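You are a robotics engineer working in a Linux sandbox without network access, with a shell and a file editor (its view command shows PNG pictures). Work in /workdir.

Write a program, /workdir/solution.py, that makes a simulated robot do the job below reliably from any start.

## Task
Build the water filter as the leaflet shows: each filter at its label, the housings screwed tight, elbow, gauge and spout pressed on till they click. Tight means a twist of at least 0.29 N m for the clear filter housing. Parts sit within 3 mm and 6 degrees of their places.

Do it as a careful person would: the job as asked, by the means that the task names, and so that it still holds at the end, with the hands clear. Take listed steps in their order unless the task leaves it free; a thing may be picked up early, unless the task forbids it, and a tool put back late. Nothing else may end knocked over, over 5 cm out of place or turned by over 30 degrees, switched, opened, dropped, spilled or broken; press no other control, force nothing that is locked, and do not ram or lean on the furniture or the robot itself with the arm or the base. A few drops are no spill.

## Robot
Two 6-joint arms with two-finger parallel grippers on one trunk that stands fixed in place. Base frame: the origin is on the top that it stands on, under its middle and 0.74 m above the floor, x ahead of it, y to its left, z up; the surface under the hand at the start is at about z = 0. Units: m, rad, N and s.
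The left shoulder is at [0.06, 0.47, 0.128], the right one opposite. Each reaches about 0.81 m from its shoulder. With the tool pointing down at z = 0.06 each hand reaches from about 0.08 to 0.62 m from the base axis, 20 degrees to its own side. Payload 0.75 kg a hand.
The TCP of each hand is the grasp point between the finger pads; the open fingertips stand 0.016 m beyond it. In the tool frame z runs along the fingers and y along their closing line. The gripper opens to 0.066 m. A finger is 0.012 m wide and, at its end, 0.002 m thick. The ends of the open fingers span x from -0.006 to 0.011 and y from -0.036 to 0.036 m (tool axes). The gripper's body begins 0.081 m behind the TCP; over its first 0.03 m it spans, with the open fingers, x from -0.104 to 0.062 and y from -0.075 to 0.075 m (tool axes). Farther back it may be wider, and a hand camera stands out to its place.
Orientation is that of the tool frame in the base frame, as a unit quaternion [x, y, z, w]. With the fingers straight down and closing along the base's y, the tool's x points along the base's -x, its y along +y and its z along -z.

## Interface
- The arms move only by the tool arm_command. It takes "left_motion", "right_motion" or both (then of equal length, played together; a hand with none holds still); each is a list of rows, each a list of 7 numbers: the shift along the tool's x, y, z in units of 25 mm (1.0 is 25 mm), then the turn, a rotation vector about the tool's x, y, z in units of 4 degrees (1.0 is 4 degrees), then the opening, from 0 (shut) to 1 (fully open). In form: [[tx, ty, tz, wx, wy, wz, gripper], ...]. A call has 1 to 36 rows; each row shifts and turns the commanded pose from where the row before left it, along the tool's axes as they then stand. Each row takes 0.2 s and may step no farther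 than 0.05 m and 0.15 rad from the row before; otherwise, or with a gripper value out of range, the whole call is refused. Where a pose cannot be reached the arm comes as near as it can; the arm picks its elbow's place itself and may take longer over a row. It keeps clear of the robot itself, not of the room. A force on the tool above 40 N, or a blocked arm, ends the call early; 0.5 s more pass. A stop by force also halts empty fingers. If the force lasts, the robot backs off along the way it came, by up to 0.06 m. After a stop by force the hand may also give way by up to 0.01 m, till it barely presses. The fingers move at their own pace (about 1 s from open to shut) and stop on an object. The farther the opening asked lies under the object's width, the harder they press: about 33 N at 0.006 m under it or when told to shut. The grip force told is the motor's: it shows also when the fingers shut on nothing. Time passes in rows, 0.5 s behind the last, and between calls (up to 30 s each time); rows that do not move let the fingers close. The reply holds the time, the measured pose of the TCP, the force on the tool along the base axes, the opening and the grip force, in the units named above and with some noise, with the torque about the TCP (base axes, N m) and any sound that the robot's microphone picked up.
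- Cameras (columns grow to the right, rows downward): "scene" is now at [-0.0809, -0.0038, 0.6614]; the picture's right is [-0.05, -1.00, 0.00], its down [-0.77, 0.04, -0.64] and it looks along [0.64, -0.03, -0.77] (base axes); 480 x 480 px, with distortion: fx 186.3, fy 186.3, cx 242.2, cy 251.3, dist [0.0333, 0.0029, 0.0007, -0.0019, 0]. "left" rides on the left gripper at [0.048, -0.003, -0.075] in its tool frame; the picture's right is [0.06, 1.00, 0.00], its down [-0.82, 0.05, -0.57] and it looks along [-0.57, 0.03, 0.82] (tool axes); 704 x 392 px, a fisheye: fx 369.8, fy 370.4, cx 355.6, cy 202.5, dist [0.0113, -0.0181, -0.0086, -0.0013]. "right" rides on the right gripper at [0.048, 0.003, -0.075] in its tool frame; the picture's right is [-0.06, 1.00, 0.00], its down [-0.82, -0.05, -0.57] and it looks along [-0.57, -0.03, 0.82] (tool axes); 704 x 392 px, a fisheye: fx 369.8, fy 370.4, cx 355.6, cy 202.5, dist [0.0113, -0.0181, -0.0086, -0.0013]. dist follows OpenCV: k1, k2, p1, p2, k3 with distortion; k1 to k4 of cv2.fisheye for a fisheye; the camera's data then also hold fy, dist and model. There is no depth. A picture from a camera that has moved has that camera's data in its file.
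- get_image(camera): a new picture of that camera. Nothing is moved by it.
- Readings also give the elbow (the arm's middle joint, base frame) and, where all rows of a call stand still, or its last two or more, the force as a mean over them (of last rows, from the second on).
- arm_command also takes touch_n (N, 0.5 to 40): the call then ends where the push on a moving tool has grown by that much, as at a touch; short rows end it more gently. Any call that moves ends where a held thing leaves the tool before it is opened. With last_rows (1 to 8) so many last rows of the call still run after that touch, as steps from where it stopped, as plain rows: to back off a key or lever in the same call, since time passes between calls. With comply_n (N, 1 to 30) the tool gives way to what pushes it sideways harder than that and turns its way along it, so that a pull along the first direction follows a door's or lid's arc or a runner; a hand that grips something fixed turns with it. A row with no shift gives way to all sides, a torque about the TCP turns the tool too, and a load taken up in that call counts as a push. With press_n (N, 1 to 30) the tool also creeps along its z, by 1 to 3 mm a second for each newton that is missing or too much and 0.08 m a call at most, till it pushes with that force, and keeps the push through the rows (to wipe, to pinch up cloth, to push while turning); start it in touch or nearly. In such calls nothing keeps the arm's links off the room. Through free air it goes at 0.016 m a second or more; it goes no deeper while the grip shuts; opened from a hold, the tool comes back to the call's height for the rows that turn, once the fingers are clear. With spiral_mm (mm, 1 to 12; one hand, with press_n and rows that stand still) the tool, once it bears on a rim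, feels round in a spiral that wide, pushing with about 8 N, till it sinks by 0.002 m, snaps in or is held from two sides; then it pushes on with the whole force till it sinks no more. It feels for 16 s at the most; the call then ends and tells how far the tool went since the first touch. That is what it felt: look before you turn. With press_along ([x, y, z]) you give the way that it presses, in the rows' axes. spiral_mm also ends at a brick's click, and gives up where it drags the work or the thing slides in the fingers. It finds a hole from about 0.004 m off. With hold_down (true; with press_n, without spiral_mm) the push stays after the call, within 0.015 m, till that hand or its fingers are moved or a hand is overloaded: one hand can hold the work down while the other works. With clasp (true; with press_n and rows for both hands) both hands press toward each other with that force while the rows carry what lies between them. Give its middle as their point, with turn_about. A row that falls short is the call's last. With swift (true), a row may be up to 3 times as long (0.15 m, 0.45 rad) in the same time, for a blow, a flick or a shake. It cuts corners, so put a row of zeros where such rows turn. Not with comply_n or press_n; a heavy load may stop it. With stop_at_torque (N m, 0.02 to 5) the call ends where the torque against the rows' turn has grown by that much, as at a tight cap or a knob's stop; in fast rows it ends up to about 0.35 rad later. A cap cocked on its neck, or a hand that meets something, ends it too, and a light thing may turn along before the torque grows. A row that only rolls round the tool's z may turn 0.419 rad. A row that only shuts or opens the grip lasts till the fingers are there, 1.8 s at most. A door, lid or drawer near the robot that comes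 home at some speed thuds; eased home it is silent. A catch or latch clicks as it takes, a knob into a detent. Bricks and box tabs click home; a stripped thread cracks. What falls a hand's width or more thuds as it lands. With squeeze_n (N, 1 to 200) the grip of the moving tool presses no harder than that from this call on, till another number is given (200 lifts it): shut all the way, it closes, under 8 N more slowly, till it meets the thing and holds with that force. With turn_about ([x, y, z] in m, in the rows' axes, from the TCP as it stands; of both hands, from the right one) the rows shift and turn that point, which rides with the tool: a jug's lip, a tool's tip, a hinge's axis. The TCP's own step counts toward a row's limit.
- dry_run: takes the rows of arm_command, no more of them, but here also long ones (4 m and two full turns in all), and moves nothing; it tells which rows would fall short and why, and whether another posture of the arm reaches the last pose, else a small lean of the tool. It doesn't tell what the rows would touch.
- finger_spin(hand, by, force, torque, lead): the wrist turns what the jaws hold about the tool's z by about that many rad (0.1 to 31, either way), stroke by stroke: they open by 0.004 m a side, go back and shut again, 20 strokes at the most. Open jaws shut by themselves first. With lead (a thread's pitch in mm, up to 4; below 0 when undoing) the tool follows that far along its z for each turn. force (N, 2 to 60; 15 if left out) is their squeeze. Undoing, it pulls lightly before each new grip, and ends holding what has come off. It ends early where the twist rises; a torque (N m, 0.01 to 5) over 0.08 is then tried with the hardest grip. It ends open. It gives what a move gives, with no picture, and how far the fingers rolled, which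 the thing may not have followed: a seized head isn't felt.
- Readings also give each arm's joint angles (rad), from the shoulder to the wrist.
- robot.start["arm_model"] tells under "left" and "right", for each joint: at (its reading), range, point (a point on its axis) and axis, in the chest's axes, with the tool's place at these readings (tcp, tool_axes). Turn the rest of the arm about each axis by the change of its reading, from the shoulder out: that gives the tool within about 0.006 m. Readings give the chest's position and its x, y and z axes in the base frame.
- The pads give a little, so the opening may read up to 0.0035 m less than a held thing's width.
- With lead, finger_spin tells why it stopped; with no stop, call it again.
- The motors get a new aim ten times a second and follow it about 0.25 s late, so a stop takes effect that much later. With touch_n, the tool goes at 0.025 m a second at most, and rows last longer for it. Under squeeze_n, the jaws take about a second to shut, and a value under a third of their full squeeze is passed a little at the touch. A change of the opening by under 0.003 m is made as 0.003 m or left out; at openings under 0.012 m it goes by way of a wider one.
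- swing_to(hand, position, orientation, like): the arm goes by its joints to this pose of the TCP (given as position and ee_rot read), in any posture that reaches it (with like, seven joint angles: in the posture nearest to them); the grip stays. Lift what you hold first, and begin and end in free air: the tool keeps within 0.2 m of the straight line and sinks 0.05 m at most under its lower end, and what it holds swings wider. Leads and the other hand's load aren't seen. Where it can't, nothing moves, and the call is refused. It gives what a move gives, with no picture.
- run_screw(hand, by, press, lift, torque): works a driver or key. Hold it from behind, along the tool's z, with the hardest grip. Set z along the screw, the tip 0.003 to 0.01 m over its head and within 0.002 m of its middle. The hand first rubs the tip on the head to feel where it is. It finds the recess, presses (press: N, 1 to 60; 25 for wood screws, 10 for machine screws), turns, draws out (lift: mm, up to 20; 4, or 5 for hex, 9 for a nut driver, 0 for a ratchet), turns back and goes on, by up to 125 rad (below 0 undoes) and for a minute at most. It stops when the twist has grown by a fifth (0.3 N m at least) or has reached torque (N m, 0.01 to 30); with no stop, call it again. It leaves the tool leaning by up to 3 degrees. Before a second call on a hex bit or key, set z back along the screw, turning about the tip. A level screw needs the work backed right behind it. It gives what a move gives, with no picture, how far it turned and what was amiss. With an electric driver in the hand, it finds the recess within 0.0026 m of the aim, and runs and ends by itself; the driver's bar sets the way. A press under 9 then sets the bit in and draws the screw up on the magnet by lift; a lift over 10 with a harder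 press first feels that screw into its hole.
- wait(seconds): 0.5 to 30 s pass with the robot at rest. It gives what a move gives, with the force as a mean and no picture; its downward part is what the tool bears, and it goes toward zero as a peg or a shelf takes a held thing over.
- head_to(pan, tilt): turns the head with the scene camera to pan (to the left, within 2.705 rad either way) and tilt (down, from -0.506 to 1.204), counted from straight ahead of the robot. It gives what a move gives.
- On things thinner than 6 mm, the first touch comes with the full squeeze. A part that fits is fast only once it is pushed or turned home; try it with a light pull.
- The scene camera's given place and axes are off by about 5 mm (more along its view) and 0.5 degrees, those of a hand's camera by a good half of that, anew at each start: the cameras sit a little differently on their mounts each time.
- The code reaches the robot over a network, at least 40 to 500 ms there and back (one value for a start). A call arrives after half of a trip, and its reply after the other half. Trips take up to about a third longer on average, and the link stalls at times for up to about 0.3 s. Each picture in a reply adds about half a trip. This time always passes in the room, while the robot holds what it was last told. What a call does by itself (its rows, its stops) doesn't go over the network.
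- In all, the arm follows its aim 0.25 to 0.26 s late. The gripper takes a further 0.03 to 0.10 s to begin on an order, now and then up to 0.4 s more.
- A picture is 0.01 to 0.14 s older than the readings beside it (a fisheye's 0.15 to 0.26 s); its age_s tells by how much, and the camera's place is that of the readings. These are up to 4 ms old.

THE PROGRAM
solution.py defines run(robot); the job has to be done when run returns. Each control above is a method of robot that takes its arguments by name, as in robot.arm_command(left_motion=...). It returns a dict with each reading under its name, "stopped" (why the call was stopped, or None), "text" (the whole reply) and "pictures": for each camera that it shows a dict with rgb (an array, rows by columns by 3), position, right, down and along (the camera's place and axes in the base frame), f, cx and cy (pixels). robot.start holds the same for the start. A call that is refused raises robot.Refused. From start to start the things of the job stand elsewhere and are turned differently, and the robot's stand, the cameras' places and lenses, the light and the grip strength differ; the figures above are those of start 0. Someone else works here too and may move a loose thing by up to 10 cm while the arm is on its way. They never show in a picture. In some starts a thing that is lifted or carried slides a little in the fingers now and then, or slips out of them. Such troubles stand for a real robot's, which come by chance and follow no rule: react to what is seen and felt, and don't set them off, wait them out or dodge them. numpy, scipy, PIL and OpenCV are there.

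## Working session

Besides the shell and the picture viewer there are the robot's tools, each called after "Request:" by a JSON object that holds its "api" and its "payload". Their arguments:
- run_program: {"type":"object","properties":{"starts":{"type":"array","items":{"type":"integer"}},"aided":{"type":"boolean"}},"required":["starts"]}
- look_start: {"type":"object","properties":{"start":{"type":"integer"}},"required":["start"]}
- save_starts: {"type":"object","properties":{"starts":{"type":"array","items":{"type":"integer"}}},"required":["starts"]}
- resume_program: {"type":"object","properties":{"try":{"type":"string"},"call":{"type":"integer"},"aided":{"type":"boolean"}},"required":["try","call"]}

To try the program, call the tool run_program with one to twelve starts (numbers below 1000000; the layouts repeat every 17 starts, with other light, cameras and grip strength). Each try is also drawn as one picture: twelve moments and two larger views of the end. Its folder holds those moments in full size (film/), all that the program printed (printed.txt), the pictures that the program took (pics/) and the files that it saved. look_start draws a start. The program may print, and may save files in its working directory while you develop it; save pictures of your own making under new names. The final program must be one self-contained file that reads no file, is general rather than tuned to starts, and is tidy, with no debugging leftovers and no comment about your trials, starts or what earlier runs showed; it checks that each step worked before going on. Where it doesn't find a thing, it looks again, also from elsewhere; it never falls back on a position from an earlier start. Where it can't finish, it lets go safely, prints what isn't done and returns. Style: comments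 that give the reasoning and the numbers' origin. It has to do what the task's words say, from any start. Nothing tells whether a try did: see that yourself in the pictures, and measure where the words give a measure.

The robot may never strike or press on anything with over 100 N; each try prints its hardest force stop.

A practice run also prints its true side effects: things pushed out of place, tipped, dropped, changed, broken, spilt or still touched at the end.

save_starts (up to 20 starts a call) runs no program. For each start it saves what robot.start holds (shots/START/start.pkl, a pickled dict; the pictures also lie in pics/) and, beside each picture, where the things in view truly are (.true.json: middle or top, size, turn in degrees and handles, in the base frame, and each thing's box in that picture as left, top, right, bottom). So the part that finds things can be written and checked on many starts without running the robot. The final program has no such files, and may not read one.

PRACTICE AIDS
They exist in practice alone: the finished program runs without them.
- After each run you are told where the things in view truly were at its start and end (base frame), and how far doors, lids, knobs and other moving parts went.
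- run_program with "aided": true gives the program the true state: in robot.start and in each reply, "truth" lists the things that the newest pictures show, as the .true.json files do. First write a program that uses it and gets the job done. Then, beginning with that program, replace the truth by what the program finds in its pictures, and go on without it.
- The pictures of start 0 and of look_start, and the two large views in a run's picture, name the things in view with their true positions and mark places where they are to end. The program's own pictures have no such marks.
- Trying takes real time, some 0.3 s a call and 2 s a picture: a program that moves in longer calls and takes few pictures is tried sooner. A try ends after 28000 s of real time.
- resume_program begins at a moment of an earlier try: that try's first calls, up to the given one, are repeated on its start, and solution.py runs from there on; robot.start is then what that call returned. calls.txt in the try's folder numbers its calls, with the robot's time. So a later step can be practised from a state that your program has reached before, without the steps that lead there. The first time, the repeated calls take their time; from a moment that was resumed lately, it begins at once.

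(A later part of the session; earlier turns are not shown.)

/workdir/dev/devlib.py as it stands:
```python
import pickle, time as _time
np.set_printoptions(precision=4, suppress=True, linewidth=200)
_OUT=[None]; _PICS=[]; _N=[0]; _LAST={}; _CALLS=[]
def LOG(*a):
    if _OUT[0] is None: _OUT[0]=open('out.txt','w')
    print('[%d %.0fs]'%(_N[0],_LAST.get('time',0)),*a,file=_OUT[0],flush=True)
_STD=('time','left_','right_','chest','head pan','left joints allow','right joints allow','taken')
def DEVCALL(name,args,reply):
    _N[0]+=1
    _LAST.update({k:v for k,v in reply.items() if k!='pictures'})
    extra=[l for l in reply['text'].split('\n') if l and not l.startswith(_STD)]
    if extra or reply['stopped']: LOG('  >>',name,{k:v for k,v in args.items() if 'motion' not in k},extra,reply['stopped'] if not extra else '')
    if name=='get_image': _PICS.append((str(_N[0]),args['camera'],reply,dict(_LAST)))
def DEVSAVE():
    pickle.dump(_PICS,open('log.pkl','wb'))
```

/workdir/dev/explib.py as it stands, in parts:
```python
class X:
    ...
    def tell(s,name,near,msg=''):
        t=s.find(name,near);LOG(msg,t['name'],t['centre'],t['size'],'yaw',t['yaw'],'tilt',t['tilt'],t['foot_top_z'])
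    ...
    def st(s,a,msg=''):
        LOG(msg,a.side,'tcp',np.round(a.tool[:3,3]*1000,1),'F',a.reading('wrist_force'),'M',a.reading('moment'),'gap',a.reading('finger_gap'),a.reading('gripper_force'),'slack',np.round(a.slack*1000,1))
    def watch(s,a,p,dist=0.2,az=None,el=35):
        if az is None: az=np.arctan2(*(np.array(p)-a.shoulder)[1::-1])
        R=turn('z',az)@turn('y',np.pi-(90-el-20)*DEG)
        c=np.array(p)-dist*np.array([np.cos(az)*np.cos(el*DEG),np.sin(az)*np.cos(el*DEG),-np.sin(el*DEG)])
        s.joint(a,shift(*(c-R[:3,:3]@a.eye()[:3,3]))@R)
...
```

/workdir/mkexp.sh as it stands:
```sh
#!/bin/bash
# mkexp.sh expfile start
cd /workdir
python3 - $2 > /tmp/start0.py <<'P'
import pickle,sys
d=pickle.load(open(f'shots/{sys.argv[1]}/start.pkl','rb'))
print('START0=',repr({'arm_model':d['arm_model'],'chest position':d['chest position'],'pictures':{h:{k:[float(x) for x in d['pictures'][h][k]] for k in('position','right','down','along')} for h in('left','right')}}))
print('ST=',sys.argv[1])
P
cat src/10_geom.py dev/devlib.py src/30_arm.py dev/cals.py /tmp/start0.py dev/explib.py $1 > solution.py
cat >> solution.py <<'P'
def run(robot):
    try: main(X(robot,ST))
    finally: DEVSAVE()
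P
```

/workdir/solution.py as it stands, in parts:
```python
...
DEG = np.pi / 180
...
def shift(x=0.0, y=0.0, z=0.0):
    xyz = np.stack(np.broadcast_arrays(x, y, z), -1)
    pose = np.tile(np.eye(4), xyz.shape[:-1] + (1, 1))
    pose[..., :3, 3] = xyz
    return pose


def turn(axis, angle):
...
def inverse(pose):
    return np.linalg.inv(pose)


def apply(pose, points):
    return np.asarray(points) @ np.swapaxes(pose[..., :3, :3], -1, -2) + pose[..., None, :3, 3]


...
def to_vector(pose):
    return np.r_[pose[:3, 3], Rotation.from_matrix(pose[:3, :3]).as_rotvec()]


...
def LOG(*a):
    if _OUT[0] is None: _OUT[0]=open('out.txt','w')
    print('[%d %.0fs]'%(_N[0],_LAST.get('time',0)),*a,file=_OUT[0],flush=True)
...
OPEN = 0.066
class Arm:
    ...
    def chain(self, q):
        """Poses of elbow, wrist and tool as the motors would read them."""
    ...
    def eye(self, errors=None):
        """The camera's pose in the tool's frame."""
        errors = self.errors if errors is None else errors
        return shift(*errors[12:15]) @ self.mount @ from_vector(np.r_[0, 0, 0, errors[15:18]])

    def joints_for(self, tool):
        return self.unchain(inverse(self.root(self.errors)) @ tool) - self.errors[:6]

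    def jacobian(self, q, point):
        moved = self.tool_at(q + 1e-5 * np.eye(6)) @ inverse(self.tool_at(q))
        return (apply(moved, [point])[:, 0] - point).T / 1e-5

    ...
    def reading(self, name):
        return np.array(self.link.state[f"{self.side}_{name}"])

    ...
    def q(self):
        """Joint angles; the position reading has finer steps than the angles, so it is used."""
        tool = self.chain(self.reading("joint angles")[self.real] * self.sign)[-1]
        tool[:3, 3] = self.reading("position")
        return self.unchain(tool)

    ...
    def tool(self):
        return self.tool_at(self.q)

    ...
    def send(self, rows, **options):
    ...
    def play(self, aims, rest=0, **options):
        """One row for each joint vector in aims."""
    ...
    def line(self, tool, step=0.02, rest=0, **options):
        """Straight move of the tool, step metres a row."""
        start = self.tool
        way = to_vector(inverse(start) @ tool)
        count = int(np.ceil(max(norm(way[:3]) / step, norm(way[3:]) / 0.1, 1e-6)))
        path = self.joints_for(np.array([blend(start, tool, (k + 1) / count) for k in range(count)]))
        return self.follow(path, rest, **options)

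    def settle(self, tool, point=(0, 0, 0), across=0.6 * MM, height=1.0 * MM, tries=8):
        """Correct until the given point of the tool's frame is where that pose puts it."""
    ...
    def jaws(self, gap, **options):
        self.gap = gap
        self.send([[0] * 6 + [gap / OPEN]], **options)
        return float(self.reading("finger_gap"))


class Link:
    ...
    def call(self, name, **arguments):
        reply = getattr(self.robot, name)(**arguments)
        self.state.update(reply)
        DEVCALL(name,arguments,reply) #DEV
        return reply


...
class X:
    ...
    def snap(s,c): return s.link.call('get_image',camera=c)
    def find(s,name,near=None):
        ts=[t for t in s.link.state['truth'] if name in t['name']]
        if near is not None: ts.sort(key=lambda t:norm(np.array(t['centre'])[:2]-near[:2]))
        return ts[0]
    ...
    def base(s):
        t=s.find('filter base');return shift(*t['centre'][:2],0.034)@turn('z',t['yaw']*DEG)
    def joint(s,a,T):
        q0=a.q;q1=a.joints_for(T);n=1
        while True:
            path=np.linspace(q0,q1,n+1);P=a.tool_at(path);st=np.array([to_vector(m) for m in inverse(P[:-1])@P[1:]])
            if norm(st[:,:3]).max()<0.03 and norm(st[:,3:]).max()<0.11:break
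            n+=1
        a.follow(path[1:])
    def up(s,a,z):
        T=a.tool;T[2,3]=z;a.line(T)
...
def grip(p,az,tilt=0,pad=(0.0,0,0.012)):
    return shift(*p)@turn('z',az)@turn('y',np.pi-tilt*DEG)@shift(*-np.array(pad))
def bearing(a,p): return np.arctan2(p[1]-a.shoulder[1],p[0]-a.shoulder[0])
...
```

```bash
cd /workdir; cat > dev/out.sh <<'E'
#!/bin/bash
cat $1/out.txt | sed -e 's/ slack.*//; s/\[0.057, 0.057, 0.122\]//; s/clear filter //; s/\[0.4, 0.11, 0.068\]//; s/  */ /g' | cut -c1-${2:-330} | awk '/settle/{last=$0;next}{if(last)print last;last="";print}'
E
chmod +x dev/out.sh; dev/out.sh runs/012_start11 | grep -v "filter base" | sed "s/{'hand.*0.35}//"
```

```text
[3 272s] [[0.287, 0.404, 0.065], [0.377, 0.404, 0.065], [0.474, 0.405, 0.065]]
[9 283s] settle 0 [ 0.8 -0.2 -0.3]
[9 283s] at left tcp [290.3 403.8 112.7] F [ 0.2 -0.5 2.6] M [ 0.07 0.11 -0.01] gap 0.0655 0.0
[10 284s] closed left tcp [290.3 403.6 112.4] F [2.5 1. 6.4] M [-0.15 0.22 -0.04] gap 0.0539 32.2
[11 284s] housing [0.287, 0.404, 0.065] yaw -90.0 tilt 0 [0.004, 0.126]
[13 288s] lifted housing [0.283, 0.407, 0.233] yaw -91.0 tilt 0 [0.171, 0.294]
[13 288s] hold [0.0028 0.0011 0.0469]
[23 300s] settle 8 [0.7 0.2 0.5]
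[25 300s] above housing [0.238, 0.103, 0.218] yaw -154.0 tilt 1 [0.156, 0.279]
[25 300s] expect [0.2395 0.1017 0.2175]
[26 302s] 0.105 left tcp [239.9 97.4 252.4] F [ 3.6 -6.4 2.7] M [ 0.09 0.14 -0.03] gap 0.0539 32.6
[27 302s] 0.105 housing [0.238, 0.102, 0.205] yaw -155.0 tilt 1 [0.144, 0.267]
[28 306s] 0.05 left tcp [238.9 97.4 195.1] F [ 2.3 -4.7 0.4] M [0.09 0.04 0.01] gap 0.0539 32.7
[29 306s] 0.05 housing [0.237, 0.102, 0.148] yaw -154.0 tilt 1 [0.087, 0.209]
[30 309s] 0.018 left tcp [238.7 99.1 165.1] F [-0.7 0. 0.9] M [0.19 0. 0. ] gap 0.0539 32.9
[31 309s] 0.018 housing [0.237, 0.104, 0.118] yaw -154.0 tilt 1 [0.057, 0.179]
[32 311s] 0.012 left tcp [239.4 98.2 157.5] F [ 0.4 -1.4 1.8] M [-0.01 0.1 0.01] gap 0.0539 32.9
[33 311s] 0.012 housing [0.238, 0.103, 0.11] yaw -154.0 tilt 1 [0.049, 0.172]
[34 313s] 0.006 left tcp [239.9 97.6 154.8] F [ 1. -1.3 12.7] M [ 0.36 0.27 -0.03] gap 0.0539 32.7
[35 313s] 0.006 housing [0.239, 0.102, 0.108] yaw -154.0 tilt 0 [0.047, 0.169]
[36 315s] 0.0 left tcp [239.9 97.7 154.7] F [-0.5 0.1 20.9] M [0.41 0.15 0.03] gap 0.0539 33.0
[37 315s] 0.0 housing [0.239, 0.102, 0.108] yaw -154.0 tilt 0 [0.047, 0.169]
[40 317s] released housing [0.239, 0.102, 0.108] yaw -154.0 tilt 0 [0.047, 0.169]
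[40 317s] socket [0.2389 0.1015 0.034 ]
[43 321s] settle 2 [-0.4 -0.4 0.3]
[44 328s] >> finger_spin  ['fingers rolled: 2.007', 'strokes: 2'] 
[44 328s] spun left tcp [238.2 97.7 164.4] F [ 0.2 -1.6 -0.6] M [-0.12 -0.08 0.02] gap 0.0657 0.0
[45 328s] housing [0.239, 0.102, 0.108] yaw 92.0 tilt 0 [0.047, 0.169]
[45 328s] [-1.1195 0.1664 1.5623 -0.0351 1.3753 1.9805]
[46 357s] >> finger_spin  ['fingers rolled: 2.007', 'strokes: 3'] 
[46 357s] spun left tcp [237.2 103.2 159.5] F [-1.5 1.8 -2.7] M [-0.14 -0.07 0.07] gap 0.0657 0.1
[47 357s] housing [0.239, 0.102, 0.107] yaw -24.0 tilt 0 [0.046, 0.168]
[47 357s] [-1.1098 0.1591 1.5889 -0.047 1.368 1.8451]
[48 379s] >> finger_spin  ['fingers rolled: 2.007', 'strokes: 3'] 
[48 379s] spun left tcp [238.7 101.9 158.6] F [ 0.8 -1.7 1. ] M [ 0.03 0.06 -0.03] gap 0.066 0.1
[49 379s] housing [0.239, 0.102, 0.106] yaw -137.0 tilt 0 [0.045, 0.167]
[49 379s] [-1.1104 0.1598 1.591 -0.042 1.3561 1.6996]
[50 401s] >> finger_spin  ['fingers rolled: 2.007', 'strokes: 3'] 
[50 401s] spun left tcp [237.6 103.3 158.1] F [-1.5 1.1 -0.5] M [ 0.05 0.08 -0.03] gap 0.066 0.0
[51 401s] housing [0.239, 0.102, 0.105] yaw 109.0 tilt 0 [0.044, 0.166]
[51 401s] [-1.1098 0.1609 1.5911 -0.045 1.365 1.5661]
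[52 416s] >> finger_spin  ['fingers rolled: 2.007', 'strokes: 2'] 
[52 416s] spun left tcp [238.2 101.5 157.3] F [ 0.1 0.9 -0.4] M [-0.01 -0.01 0.04] gap 0.066 0.0
[53 416s] housing [0.238, 0.102, 0.104] yaw -4.0 tilt 0 [0.043, 0.165]
[53 416s] [-1.1109 0.1656 1.5874 -0.044 1.361 2.488 ]
[54 436s] >> finger_spin  ['fingers rolled: 2.007', 'strokes: 2'] 
[54 436s] spun left tcp [238.3 101.5 156.5] F [ 0.1 0.6 -0.3] M [ 0. 0.06 -0.01] gap 0.066 0.0
[55 436s] housing [0.238, 0.102, 0.103] yaw -117.0 tilt 0 [0.042, 0.164]
[55 436s] [-1.1126 0.1663 1.5891 -0.04 1.3587 2.3693]
[56 457s] >> finger_spin  ['fingers rolled: 2.007', 'strokes: 2'] 
[56 457s] spun left tcp [238.1 101.8 155.6] F [ 0.6 -1.4 -0.2] M [0.04 0.08 0.02] gap 0.0657 0.1
[57 457s] housing [0.238, 0.102, 0.102] yaw 129.0 tilt 0 [0.041, 0.163]
[57 457s] [-1.1128 0.1657 1.593 -0.04 1.3554 2.2493]
[58 478s] >> finger_spin  ['fingers rolled: 2.007', 'strokes: 2'] 
[58 478s] spun left tcp [238. 101.9 154.6] F [ 0.5 -1.6 0.4] M [0.01 0.03 0.04] gap 0.066 0.1
[59 478s] housing [0.238, 0.102, 0.101] yaw 16.0 tilt 0 [0.04, 0.162]
[59 478s] [-1.1129 0.1672 1.5943 -0.04 1.3546 2.1361]
[69 496s] settle 2 [-0.1 0.6 -0.1]
[69 496s] at left tcp [374.1 404.6 112.9] F [ 0.7 -0.1 2.7] M [-0.02 0.2 0.07] gap 0.066 0.0
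[70 498s] closed left tcp [373.4 403.7 111.1] F [-0.2 0.1 0.4] M [-0.1 -0.01 0.01] gap 0.0539 33.6
[71 498s] housing [0.377, 0.404, 0.065] yaw -90.0 tilt 0 [0.004, 0.126]
[73 501s] lifted housing [0.377, 0.405, 0.233] yaw -90.0 tilt 1 [0.172, 0.295]
[73 501s] hold [0.0157 0.0002 0.044 ]
[78 510s] settle 3 [ 0.2 -0.1 -0.6]
[80 510s] above housing [0.282, 0.024, 0.217] yaw -154.0 tilt 0 [0.156, 0.278]
[80 510s] expect [0.2827 0.0228 0.2164]
[81 512s] 0.105 left tcp [280. 27.2 248.6] F [ 3. -7. 2.1] M [ 0.18 0.1 -0.01] gap 0.0539 32.5
[82 512s] 0.105 housing [0.281, 0.025, 0.203] yaw -154.0 tilt 0 [0.141, 0.264]
[83 516s] 0.05 left tcp [278.8 27.1 199.6] F [-0.1 0.2 1.9] M [ 0.11 0.09 -0.01] gap 0.0539 32.8
[84 516s] 0.05 housing [0.28, 0.025, 0.153] yaw -154.0 tilt 1 [0.092, 0.215]
[85 519s] 0.018 left tcp [280.2 25.8 163.4] F [ 0. -0.5 2.1] M [ 0.18 0.07 -0.01] gap 0.0539 32.8
[86 519s] 0.018 housing [0.282, 0.024, 0.117] yaw -154.0 tilt 0 [0.056, 0.179]
[87 520s] 0.012 left tcp [281.3 26.5 156.6] F [ 0.1 -0.1 1.3] M [0.1 0.15 0.01] gap 0.0539 32.4
[88 520s] 0.012 housing [0.283, 0.024, 0.111] yaw -153.0 tilt 0 [0.049, 0.172]
[89 522s] 0.006 left tcp [280.5 25.7 154. ] F [-1.5 3.1 11.9] M [0.38 0.27 0.01] gap 0.0539 32.8
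[90 522s] 0.006 housing [0.282, 0.024, 0.108] yaw -153.0 tilt 0 [0.047, 0.169]
[91 524s] 0.0 left tcp [280.5 25.9 153.9] F [-3.6 4.2 16.9] M [0.41 0.17 0.04] gap 0.0539 33.1
[92 524s] 0.0 housing [0.282, 0.024, 0.108] yaw -154.0 tilt 0 [0.047, 0.169]
[95 526s] released housing [0.282, 0.024, 0.108] yaw -154.0 tilt 0 [0.047, 0.169]
[95 526s] socket [0.2825 0.0228 0.034 ]
[97 529s] settle 1 [-0.3 -0.1 -0.2]
[98 537s] >> finger_spin  ['fingers rolled: 2.007', 'strokes: 2'] 
[98 537s] spun left tcp [281.7 21.9 158.9] F [ 1.5 -2. 2.2] M [0.16 0.03 0.02] gap 0.0657 0.1
[99 537s] housing [0.282, 0.024, 0.107] yaw 92.0 tilt 0 [0.046, 0.168]
[99 537s] [-1.1061 0.4963 1.0802 -0.035 1.5445 1.9909]
[100 558s] >> finger_spin  ['fingers rolled: 2.007', 'strokes: 3'] 
[100 558s] spun left tcp [281.2 23.6 158.2] F [-2.3 4.6 -0.9] M [-0.16 -0.04 0.02] gap 0.066 0.1
[101 558s] housing [0.282, 0.024, 0.106] yaw -22.0 tilt 0 [0.045, 0.167]
[101 558s] [-1.1047 0.4973 1.0808 -0.037 1.5529 1.8543]
[102 579s] >> finger_spin  ['fingers rolled: 2.007', 'strokes: 3'] 
[102 579s] spun left tcp [281.3 23. 161.3] F [-0.8 1.2 -0.6] M [-0.01 0.04 -0.01] gap 0.066 0.0
[103 579s] housing [0.282, 0.024, 0.105] yaw -134.0 tilt 0 [0.044, 0.166]
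[103 579s] [-1.1039 0.4981 1.0693 -0.04 1.5617 1.7172]
[104 600s] >> finger_spin  ['fingers rolled: 2.007', 'strokes: 3'] 
[104 600s] spun left tcp [281.9 23.3 163.2] F [-1. 3.1 -0.4] M [-0.07 -0.03 0. ] gap 0.0657 0.1
[105 600s] housing [0.282, 0.024, 0.104] yaw 113.0 tilt 0 [0.043, 0.165]
[105 600s] [-1.1033 0.5015 1.0572 -0.038 1.5743 1.5878]
[106 615s] >> finger_spin  ['fingers rolled: 2.007', 'strokes: 2'] 
[106 615s] spun left tcp [282.4 22.6 162.7] F [ 1.7 -3.1 1.6] M [0.17 0.04 0. ] gap 0.066 0.0
[107 615s] housing [0.282, 0.024, 0.103] yaw -1.0 tilt 0 [0.042, 0.164]
[107 615s] [-1.105 0.5061 1.0515 -0.033 1.5764 2.5289]
[108 636s] >> finger_spin  ['fingers rolled: 2.007', 'strokes: 2'] 
[108 636s] spun left tcp [281.9 22.4 162. ] F [-1.5 3.7 -1. ] M [-0.2 -0.05 -0.01] gap 0.0658 0.1
[109 636s] housing [0.282, 0.024, 0.102] yaw -114.0 tilt 0 [0.041, 0.163]
[109 636s] [-1.1061 0.5102 1.047 -0.033 1.5818 2.4128]
[110 656s] >> finger_spin  ['fingers rolled: 2.007', 'strokes: 2'] 
[110 656s] spun left tcp [282.1 23.2 160.9] F [ 2.3 -3.5 0.7] M [ 0.14 -0.01 0.02] gap 0.0658 0.0
[111 656s] housing [0.282, 0.024, 0.101] yaw 132.0 tilt 0 [0.04, 0.162]
[111 656s] [-1.1062 0.5109 1.0494 -0.03 1.5827 2.2937]
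[112 676s] >> finger_spin  ['fingers rolled: 2.007', 'strokes: 2'] 
[112 676s] spun left tcp [281.3 23.6 160.3] F [-1.8 3. -1.1] M [-0.12 -0.04 0.02] gap 0.066 0.1
[113 676s] housing [0.282, 0.024, 0.1] yaw 20.0 tilt 0 [0.039, 0.161]
[113 676s] [-1.1081 0.5121 1.0497 -0.028 1.5862 2.1729]
```

```bash
cd /workdir; tail -1 runs/012_start11/calls.txt; cat > dev/e5.py <<'E'
def main(x):
    L,R=x.L,x.R;x.snap('scene');B=x.base()
    n='housing'
    def brief(msg):
        x.snap('right');t=x.find(n,S);b=x.find('base')
        LOG(msg,'roll %.3f'%L.q[5],'tcp',np.round(L.tool[:3,3]*1000,1),'F',L.reading('wrist_force'),'M',L.reading('moment'),'H',t['yaw'],t['foot_top_z'][0],'B',b['centre'][:2],b['yaw'])
    for i in (1,0):
        S=apply(B,[[-0.09+0.09*i,0.012,0]])[0]
        top=S+[0,0,0.004+0.10]
        G=grip(top,bearing(L,S)+(0 if i else 2.5),0,(0.0,0,0.012));x.joint(L,shift(z=0.05)@G);L.line(G,0.008,rest=3);L.settle(G,height=0.002)
        if i:
            r=x.link.call('finger_spin',hand='left',by=8.0,force=30,lead=3,torque=0.35);brief('spun')
            r=x.link.call('finger_spin',hand='left',by=8.0,force=30,lead=3,torque=0.35);brief('spun')
            L.slack*=0;x.joint(L,G);L.settle(G,height=0.002)
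            L.jaws(0);brief('shut')
            for k in range(10):
                L.send([[0,0,0,0,0,0.5,0]]+[[0]*7]*3);brief(k)
        else:
            L.jaws(0);brief('shut')
            for k in range(22):
                s=L.send([[0,0,0.005,0,0,1.25,0]]*3+[[0]*7]*3);brief(k)
        L.slack*=0;L.jaws(OPEN);brief('open');x.up(L,0.22)
E
./mkexp.sh dev/e5.py 11 && python3 -m py_compile solution.py && echo ok
```

```text
323 678.7 s arm_command
ok
```

Request:
{"api": "resume_program", "payload": {"try": "012_start11", "call": 323, "aided": true}}

```text
start 11: the program ran to its end; ended at 836 s after 90 calls; force stops 0; side effects: none; picture: runs/013_start11/film.png
truly, at the start (base frame, m): filter base middle [0.272, 0.016, 0.034], turned -61.0 degrees; sealing ring middle [0.288, 0.307, 0.014], turned -90.0 degrees; white sediment filter middle [0.367, -0.265, 0.054], turned -90.0 degrees; sealing ring middle [0.378, 0.307, 0.014], turned -90.0 degrees; black carbon filter middle [0.457, -0.266, 0.054], turned -90.0 degrees; sealing ring middle [0.468, 0.307, 0.014], turned -90.0 degrees; orange resin filter middle [0.277, -0.265, 0.054], turned -90.0 degrees; clear filter housing middle [0.288, 0.403, 0.065], turned -90.0 degrees; clear filter housing middle [0.378, 0.403, 0.065], turned -90.0 degrees; clear filter housing middle [0.468, 0.403, 0.065], turned -90.0 degrees; inlet elbow middle [0.272, -0.357, 0.022], turned -90.0 degrees; pressure gauge middle [0.337, -0.358, 0.022], turned -90.0 degrees; swan neck spout middle [0.464, -0.364, 0.098], turned 90.0 degrees; grey tray middle [0.367, -0.313, 0.01], turned -90.0 degrees; grey tray middle [0.378, 0.355, 0.007], turned -90.0 degrees; water filter leaflet middle [0.623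, 0.015, 0.133], turned -90.0 degrees
truly, at the end (base frame, m): filter base middle [0.271, 0.019, 0.034], turned -61.0 degrees; sealing ring middle [0.238, 0.104, 0.036], turned -60.0 degrees; white sediment filter middle [0.238, 0.103, 0.102], turned -17.0 degrees; sealing ring middle [0.282, 0.024, 0.036], turned -152.0 degrees; black carbon filter middle [0.282, 0.024, 0.102], turned -24.0 degrees; sealing ring middle [0.324, -0.055, 0.036], turned -70.0 degrees; orange resin filter middle [0.277, -0.265, 0.054], turned -90.0 degrees; clear filter housing middle [0.238, 0.103, 0.099], turned 83.0 degrees; clear filter housing middle [0.282, 0.024, 0.099], turned -164.0 degrees; clear filter housing middle [0.474, 0.405, 0.065], turned -91.0 degrees; inlet elbow middle [0.272, -0.357, 0.022], turned -90.0 degrees; pressure gauge middle [0.337, -0.358, 0.022], turned -90.0 degrees; swan neck spout middle [0.464, -0.364, 0.098], turned 90.0 degrees; grey tray middle [0.367, -0.313, 0.01], turned -90.0 degrees; grey tray middle [0.377, 0.356, 0.007], turned -90.0 degrees; water filter leaflet middle [0.623, 0.015, 0.133], turned -90.0 degrees
```

```bash
cd /workdir; dev/out.sh runs/013_start11
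```

```text
[3 686s] settle 0 [ 0.1 -0.1 0.3]
[4 735s] >> finger_spin {'hand': 'left', 'by': 8.0, 'force': 30, 'lead': 3, 'torque': 0.35} ['fingers rolled: 2.95', 'strokes: 4', 'stopped: the twist at the wrist rose to the torque asked for'] 
[5 735s] spun roll 2.144 tcp [284.4 23.5 129.9] F [ 1.1 -1.7 0. ] M [-0.07 0.03 -0.03] H -163.0 0.038 B [0.271, 0.018] -61.0
[6 747s] >> finger_spin {'hand': 'left', 'by': 8.0, 'force': 30, 'lead': 3, 'torque': 0.35} ['fingers rolled: 0.0', 'strokes: 2', 'stopped: the twist at the wrist rose to the torque asked for'] 
[7 747s] spun roll 2.203 tcp [285.9 23.1 127.6] F [-0.8 1.8 -0.7] M [-0.13 -0.09 -0.04] H -163.0 0.038 B [0.271, 0.019] -61.0
[14 758s] settle 6 [-0.6 0.1 0.2]
[16 759s] shut roll -0.015 tcp [281.4 24.5 148.9] F [ 3.2 -6.7 0.4] M [ 0.17 0.3 -0.01] H -163.0 0.038 B [0.271, 0.019] -61.0
[18 761s] 0 roll -0.013 tcp [281.4 24.5 148.9] F [ 2.6 -6.4 0.3] M [0.18 0.11 0.28] H -163.0 0.038 B [0.271, 0.019] -61.0
[20 762s] 1 roll -0.011 tcp [281.4 24.5 148.9] F [ 2.1 -6.8 0.3] M [ 0.19 -0.03 0.55] H -163.0 0.038 B [0.271, 0.019] -61.0
[22 764s] 2 roll 0.017 tcp [281.4 24.6 148.9] F [ 0.9 -3.5 -0.1] M [-0.07 -0.01 0.69] H -163.0 0.038 B [0.271, 0.019] -61.0
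[24 766s] 3 roll 0.079 tcp [281.5 24.7 149. ] F [ 1.8 -2. 0.8] M [-0.08 -0.02 0.43] H -163.0 0.038 B [0.271, 0.019] -61.0
[26 767s] 4 roll 0.102 tcp [281.5 24.9 149.1] F [ 1.7 -4.9 -0.1] M [0.07 0.05 0.53] H -163.0 0.038 B [0.271, 0.019] -61.0
[28 769s] 5 roll 0.128 tcp [281.5 24.9 149.1] F [ 2.5 -5.2 -0.2] M [0.01 0.01 0.62] H -163.0 0.038 B [0.271, 0.019] -61.0
[30 771s] 6 roll 0.156 tcp [281.5 24.8 149.2] F [ 3.9 -8.5 -0.2] M [0.09 0.25 0.67] H -163.0 0.038 B [0.271, 0.019] -61.0
[32 772s] 7 roll 0.187 tcp [281.4 25. 149.3] F [ 0.1 -2.9 0.1] M [-0.07 -0.1 0.75] H -164.0 0.038 B [0.271, 0.019] -61.0
[34 774s] 8 roll 0.210 tcp [281.1 25.1 149.2] F [-0.8 -0.2 -1.6] M [-0.18 0.13 0.84] H -164.0 0.038 B [0.271, 0.019] -61.0
[36 776s] 9 roll 0.236 tcp [281.1 25.2 149.3] F [ 1.1 -4.9 -0.4] M [-0.02 0.09 0.88] H -164.0 0.038 B [0.271, 0.019] -61.0
[38 777s] open roll 0.337 tcp [281.1 25.3 149.4] F [ 1.3 -0.9 -1.3] M [-0.03 -0.03 0.04] H -164.0 0.038 B [0.271, 0.019] -61.0
[41 787s] settle 0 [ 0. -0. 1.7]
[43 789s] shut roll -2.505 tcp [238. 102.5 151.3] F [ 1.2 -2.9 8.2] M [0.26 0.38 0.01] H 16.0 0.04 B [0.271, 0.019] -61.0
[45 791s] 0 roll -2.257 tcp [238. 102.5 151.2] F [0.5 0.3 5.7] M [0.12 0.28 0.06] H 2.0 0.04 B [0.271, 0.019] -61.0
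[47 793s] 1 roll -1.992 tcp [237.6 102.7 151. ] F [-0.1 0.3 6.9] M [0.21 0.28 0.06] H -13.0 0.04 B [0.271, 0.019] -61.0
[49 795s] 2 roll -1.735 tcp [237.6 102.7 150.9] F [ 0.3 -1.1 10.2] M [0.51 0.31 0.04] H -28.0 0.04 B [0.271, 0.019] -61.0
[51 797s] 3 roll -1.471 tcp [237.6 102.7 150.8] F [-1. 1. 7.9] M [-0.05 0. 0.08] H -43.0 0.04 B [0.271, 0.019] -61.0
[53 799s] 4 roll -1.211 tcp [237.6 102.8 150.6] F [-0.9 1.8 7.8] M [-0.07 0.08 0.04] H -58.0 0.04 B [0.271, 0.019] -61.0
[55 801s] 5 roll -0.947 tcp [237.6 102.8 150.5] F [-3. 5.2 6.5] M [-0.37 -0.01 0.07] H -73.0 0.04 B [0.271, 0.019] -61.0
[57 803s] 6 roll -0.683 tcp [237.6 102.9 150.1] F [-2. 4.1 6.9] M [-0.26 0.06 0.08] H -88.0 0.04 B [0.271, 0.019] -61.0
[59 805s] 7 roll -0.420 tcp [237.7 103. 150. ] F [ 0.1 -0.3 9.7] M [0.16 0.26 0.06] H -103.0 0.039 B [0.271, 0.019] -61.0
[61 807s] 8 roll -0.164 tcp [237.7 103. 149.8] F [-1.4 1.1 11.6] M [0.04 0.45 0.04] H -118.0 0.039 B [0.271, 0.019] -61.0
[63 809s] 9 roll 0.099 tcp [237.8 103. 149.6] F [-1.2 3.1 10.1] M [0.04 0.23 0.06] H -133.0 0.039 B [0.271, 0.019] -61.0
[65 811s] 10 roll 0.362 tcp [237.9 102.9 149.5] F [ 0.5 2. 11.5] M [0.21 0.5 0.08] H -148.0 0.039 B [0.271, 0.019] -61.0
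[67 814s] 11 roll 0.622 tcp [238. 102.9 149.3] F [ 1. -1.7 10.5] M [0.32 0.48 0.03] H -163.0 0.039 B [0.271, 0.019] -61.0
[69 816s] 12 roll 0.884 tcp [238.1 102.9 149.1] F [-0.1 2.6 9.3] M [0.26 0.37 0.02] H -178.0 0.039 B [0.271, 0.019] -61.0
[71 818s] 13 roll 1.148 tcp [237.9 103. 148.7] F [-0.3 1.3 9.1] M [0.4 0.4 0.01] H 167.0 0.039 B [0.271, 0.019] -61.0
[73 820s] 14 roll 1.407 tcp [237.9 102.9 148.6] F [-0.8 0.7 12. ] M [0.58 0.47 0.06] H 152.0 0.039 B [0.271, 0.019] -61.0
[75 822s] 15 roll 1.666 tcp [238. 102.9 148.5] F [-2. 2.8 9.5] M [0.2 0.14 0.05] H 137.0 0.038 B [0.271, 0.019] -61.0
[77 824s] 16 roll 1.933 tcp [238. 102.8 148.3] F [-0.7 3.2 9. ] M [0.07 0.12 0.04] H 122.0 0.038 B [0.271, 0.019] -61.0
[79 826s] 17 roll 2.192 tcp [238. 102.7 148.2] F [-0.1 0. 12.1] M [0.44 0.17 0.06] H 107.0 0.038 B [0.271, 0.019] -61.0
[81 828s] 18 roll 2.450 tcp [238.2 102.8 148.1] F [-3.6 6.6 6.5] M [-0.46 0.11 0.12] H 92.0 0.038 B [0.271, 0.019] -61.0
[83 830s] 19 roll 2.660 tcp [239.8 101.3 148.1] F [-0.1 -0.7 8.9] M [0.11 0.09 0.51] H 85.0 0.038 B [0.271, 0.019] -61.0
[85 832s] 20 roll 2.925 tcp [240.3 99.7 147.2] F [ 1.1 -4.6 4.7] M [0.08 0.09 0.56] H 83.0 0.038 B [0.271, 0.019] -61.0
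[86 833s] >> arm_command {} ['left hand out of reach, approached as far as the arm can: row 2 (row 2: joint 6 at its end (1 is at the shoulder); short by 0.002 m and 0.087 rad)'] 
[87 833s] 21 roll 2.976 tcp [240.6 98.5 147.3] F [ 1. -3.6 4.1] M [-0.37 0.13 0.73] H 83.0 0.038 B [0.271, 0.019] -61.0
[89 834s] open roll 3.057 tcp [238.1 100.1 144.9] F [ 0.5 -0.1 1.8] M [-0.12 -0.05 0.05] H 83.0 0.038 B [0.271, 0.019] -61.0
```

```bash
cd /workdir; tail -1 runs/013_start11/calls.txt; cat >> dev/explib.py <<'E'
KJ=np.array([43,265,227,78,37,10.4])
def jac6(a):
    q=a.q;T=a.chain(q)[2];P=a.chain(q+1e-5*np.eye(6))[2]
    return np.array([np.r_[p[:3,3]-T[:3,3],Rotation.from_matrix(p[:3,:3]@T[:3,:3].T).as_rotvec()] for p in P]).T/1e-5
def tau(a): return jac6(a).T@np.r_[a.reading('wrist_force'),a.reading('moment')]
E
cat > dev/e6.py <<'E'
def pick(x,a,n,p,T,gap=0.05):
    a.gap=gap
    x.up(a,0.21);x.joint(a,shift(z=0.2-T[2,3])@T);a.line(shift(z=0.045)@T,rest=4);x.snap(a.side)
    a.line(T,0.008,rest=4);a.settle(T,across=0.001,height=0.002)
    a.jaws(0);x.st(a,'closed');x.snap(a.side);x.tell(n,p)
    a.line(shift(z=0.2-T[2,3])@T,rest=3);x.snap(a.side);x.tell(n,p,'lifted')
def main(x):
    L,R=x.L,x.R;x.snap('scene');B=x.base()
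    S=apply(B,[[-0.09,0.012,0]])[0]
    G=grip(S+[0,0,0.104],bearing(L,S),0,(0.0,0,0.012));x.joint(L,shift(z=0.05)@G);L.line(G,0.008,rest=3);L.settle(G,height=0.002);L.jaws(0)
    for j,d in enumerate((0.04,0.015,0.015,0.02,0.025,0.03)):
        o=[]
        for s in(1,-2,1):
            q0=L.q;t0=tau(L);P=L.chain(np.array([q0,q0+np.eye(6)[j]*d*s]))[2]
            L.send([[*to_vector(inverse(P[0])@P[1])/np.repeat([0.025,4*DEG],3),0]]+[[0]*7]*4)
            o.append(-(tau(L)-t0)[j]/(d*s-(L.q-q0)[j]));LOG(j,s,np.round((L.q-q0)*1000,1),np.round(tau(L)-t0,2))
        LOG('K',j,np.round(o,1))
    L.jaws(OPEN);x.up(L,0.23);x.joint(L,grip([0.2,0.25,0.22],-1))
    for n,p,xy,h in(('elbow',[0.272,-0.365,0.004],(-0.17,0.03),0.028),('gauge',[0.337,-0.358,0.004],(-0.17,-0.02),0.028)):
        p=np.array(p);az=np.pi/2 if n=='elbow' else 0
        T=grip(p+[0,0,h],az,0,(0.0025,0,0.011));pick(x,R,n,p,T,0.058)
        p=np.array([0.15,-0.04,0.0]);T=grip(p+[0,0,h],az+29*DEG,0,(0.0025,0,0.011))
        x.joint(R,shift(z=0.16)@T);R.line(shift(z=0.015)@T,rest=2);R.line(shift(z=-0.002)@T,0.004,rest=3);x.st(R,'down');R.jaws(0.058);x.up(R,0.09);x.snap('right');x.tell(n,p,'relay');x.up(R,0.2)
        t=x.find(n);yaw=t['yaw']*DEG;p=np.r_[t['centre'][:2],0]+(0.008*np.array([np.cos(yaw),np.sin(yaw),0]) if n=='elbow' else 0)
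        x.joint(R,grip([0.2,-0.25,0.22],1))
        az=yaw if n=='elbow' else yaw-np.pi/2
        T=grip(p+[0,0,h],az-(np.pi if n=='elbow' else 0),0,(0.0025,0,0.011));pick(x,L,n,p,T,0.058)
        t=x.find(n);yaw=t['yaw']*DEG;p=np.r_[t['centre'][:2],t['foot_top_z'][0]]+(0.008*np.array([np.cos(yaw),np.sin(yaw),0]) if n=='elbow' else 0)
        hold=inverse(L.tool)@shift(*p)@turn('z',yaw);LOG('hold',hold[:3,3])
        G=B@shift(*xy,0)@(turn('z',0.3) if n=='elbow' else np.eye(4))@inverse(hold);S=(G@hold)[:3,3];LOG(L.joints_for(G))
        x.joint(L,shift(z=0.13)@G);x.watch(R,S+[0,0,0.02],0.17,az=1.1,el=30)
        L.line(shift(z=0.022)@G,0.015,rest=4);L.settle(shift(z=0.018)@G,hold[:3,3]);x.snap('left');x.snap('right');x.tell(n,S,'above');LOG('expect',(L.tool@hold)[:3,3])
        L.line(shift(z=0.006)@G,0.003,rest=3);x.st(L,'on');x.snap('right');x.tell(n,S)
        for F in(2,5,8,11,14,18,22,26):
            T=G.copy();T[2,3]=L.tool[2,3];q=L.joints_for(T)
            L.play([q+[0,0.01,0.002,0,0,0]+L.jacobian(q,S).T@[0,0,-F]/KJ],rest=3);x.st(L,F);x.snap('right');x.tell(n,S)
        L.play([L.q]);L.jaws(0.058);x.up(L,0.13);x.snap('left');x.tell(n,S,'released');x.up(L,0.22);x.up(R,0.22);x.joint(R,grip([0.2,-0.25,0.22],1))
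E
./mkexp.sh dev/e6.py 11 && python3 -m py_compile solution.py && echo ok
```

```text
413 836.1 s arm_command
ok
```

Request:
{"api": "resume_program", "payload": {"try": "013_start11", "call": 413, "aided": true}}

```text
start 11: the program ran to its end; ended at 1061 s after 155 calls; force stops 2, the hardest at 41 N; side effects: none; picture: runs/014_start11/film.png
truly, at the start (base frame, m): filter base middle [0.272, 0.016, 0.034], turned -61.0 degrees; sealing ring middle [0.288, 0.307, 0.014], turned -90.0 degrees; white sediment filter middle [0.367, -0.265, 0.054], turned -90.0 degrees; sealing ring middle [0.378, 0.307, 0.014], turned -90.0 degrees; black carbon filter middle [0.457, -0.266, 0.054], turned -90.0 degrees; sealing ring middle [0.468, 0.307, 0.014], turned -90.0 degrees; orange resin filter middle [0.277, -0.265, 0.054], turned -90.0 degrees; clear filter housing middle [0.288, 0.403, 0.065], turned -90.0 degrees; clear filter housing middle [0.378, 0.403, 0.065], turned -90.0 degrees; clear filter housing middle [0.468, 0.403, 0.065], turned -90.0 degrees; inlet elbow middle [0.272, -0.357, 0.022], turned -90.0 degrees; pressure gauge middle [0.337, -0.358, 0.022], turned -90.0 degrees; swan neck spout middle [0.464, -0.364, 0.098], turned 90.0 degrees; grey tray middle [0.367, -0.313, 0.01], turned -90.0 degrees; grey tray middle [0.378, 0.355, 0.007], turned -90.0 degrees; water filter leaflet middle [0.623, 0.015, 0.133], turned -90.0 degrees
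truly, at the end (base frame, m): filter base middle [0.271, 0.019, 0.034], turned -61.0 degrees; sealing ring middle [0.238, 0.104, 0.036], turned -60.0 degrees; white sediment filter middle [0.239, 0.103, 0.102], turned -17.0 degrees; sealing ring middle [0.282, 0.024, 0.036], turned -152.0 degrees; black carbon filter middle [0.282, 0.024, 0.102], turned -24.0 degrees; sealing ring middle [0.324, -0.055, 0.036], turned -70.0 degrees; orange resin filter middle [0.285, -0.267, 0.054], turned -89.0 degrees; clear filter housing middle [0.238, 0.103, 0.099], turned 83.0 degrees; clear filter housing middle [0.282, 0.024, 0.099], turned -164.0 degrees; clear filter housing middle [0.474, 0.405, 0.065], turned -91.0 degrees; inlet elbow middle [0.21, 0.188, 0.052], turned -44.0 degrees; pressure gauge middle [0.172, 0.158, 0.053], turned -61.0 degrees; swan neck spout middle [0.476, -0.363, 0.098], turned 91.0 degrees; grey tray middle [0.376, -0.314, 0.01], turned -89.0 degrees; grey tray middle [0.377, 0.356, 0.007], turned -90.0 degrees
```

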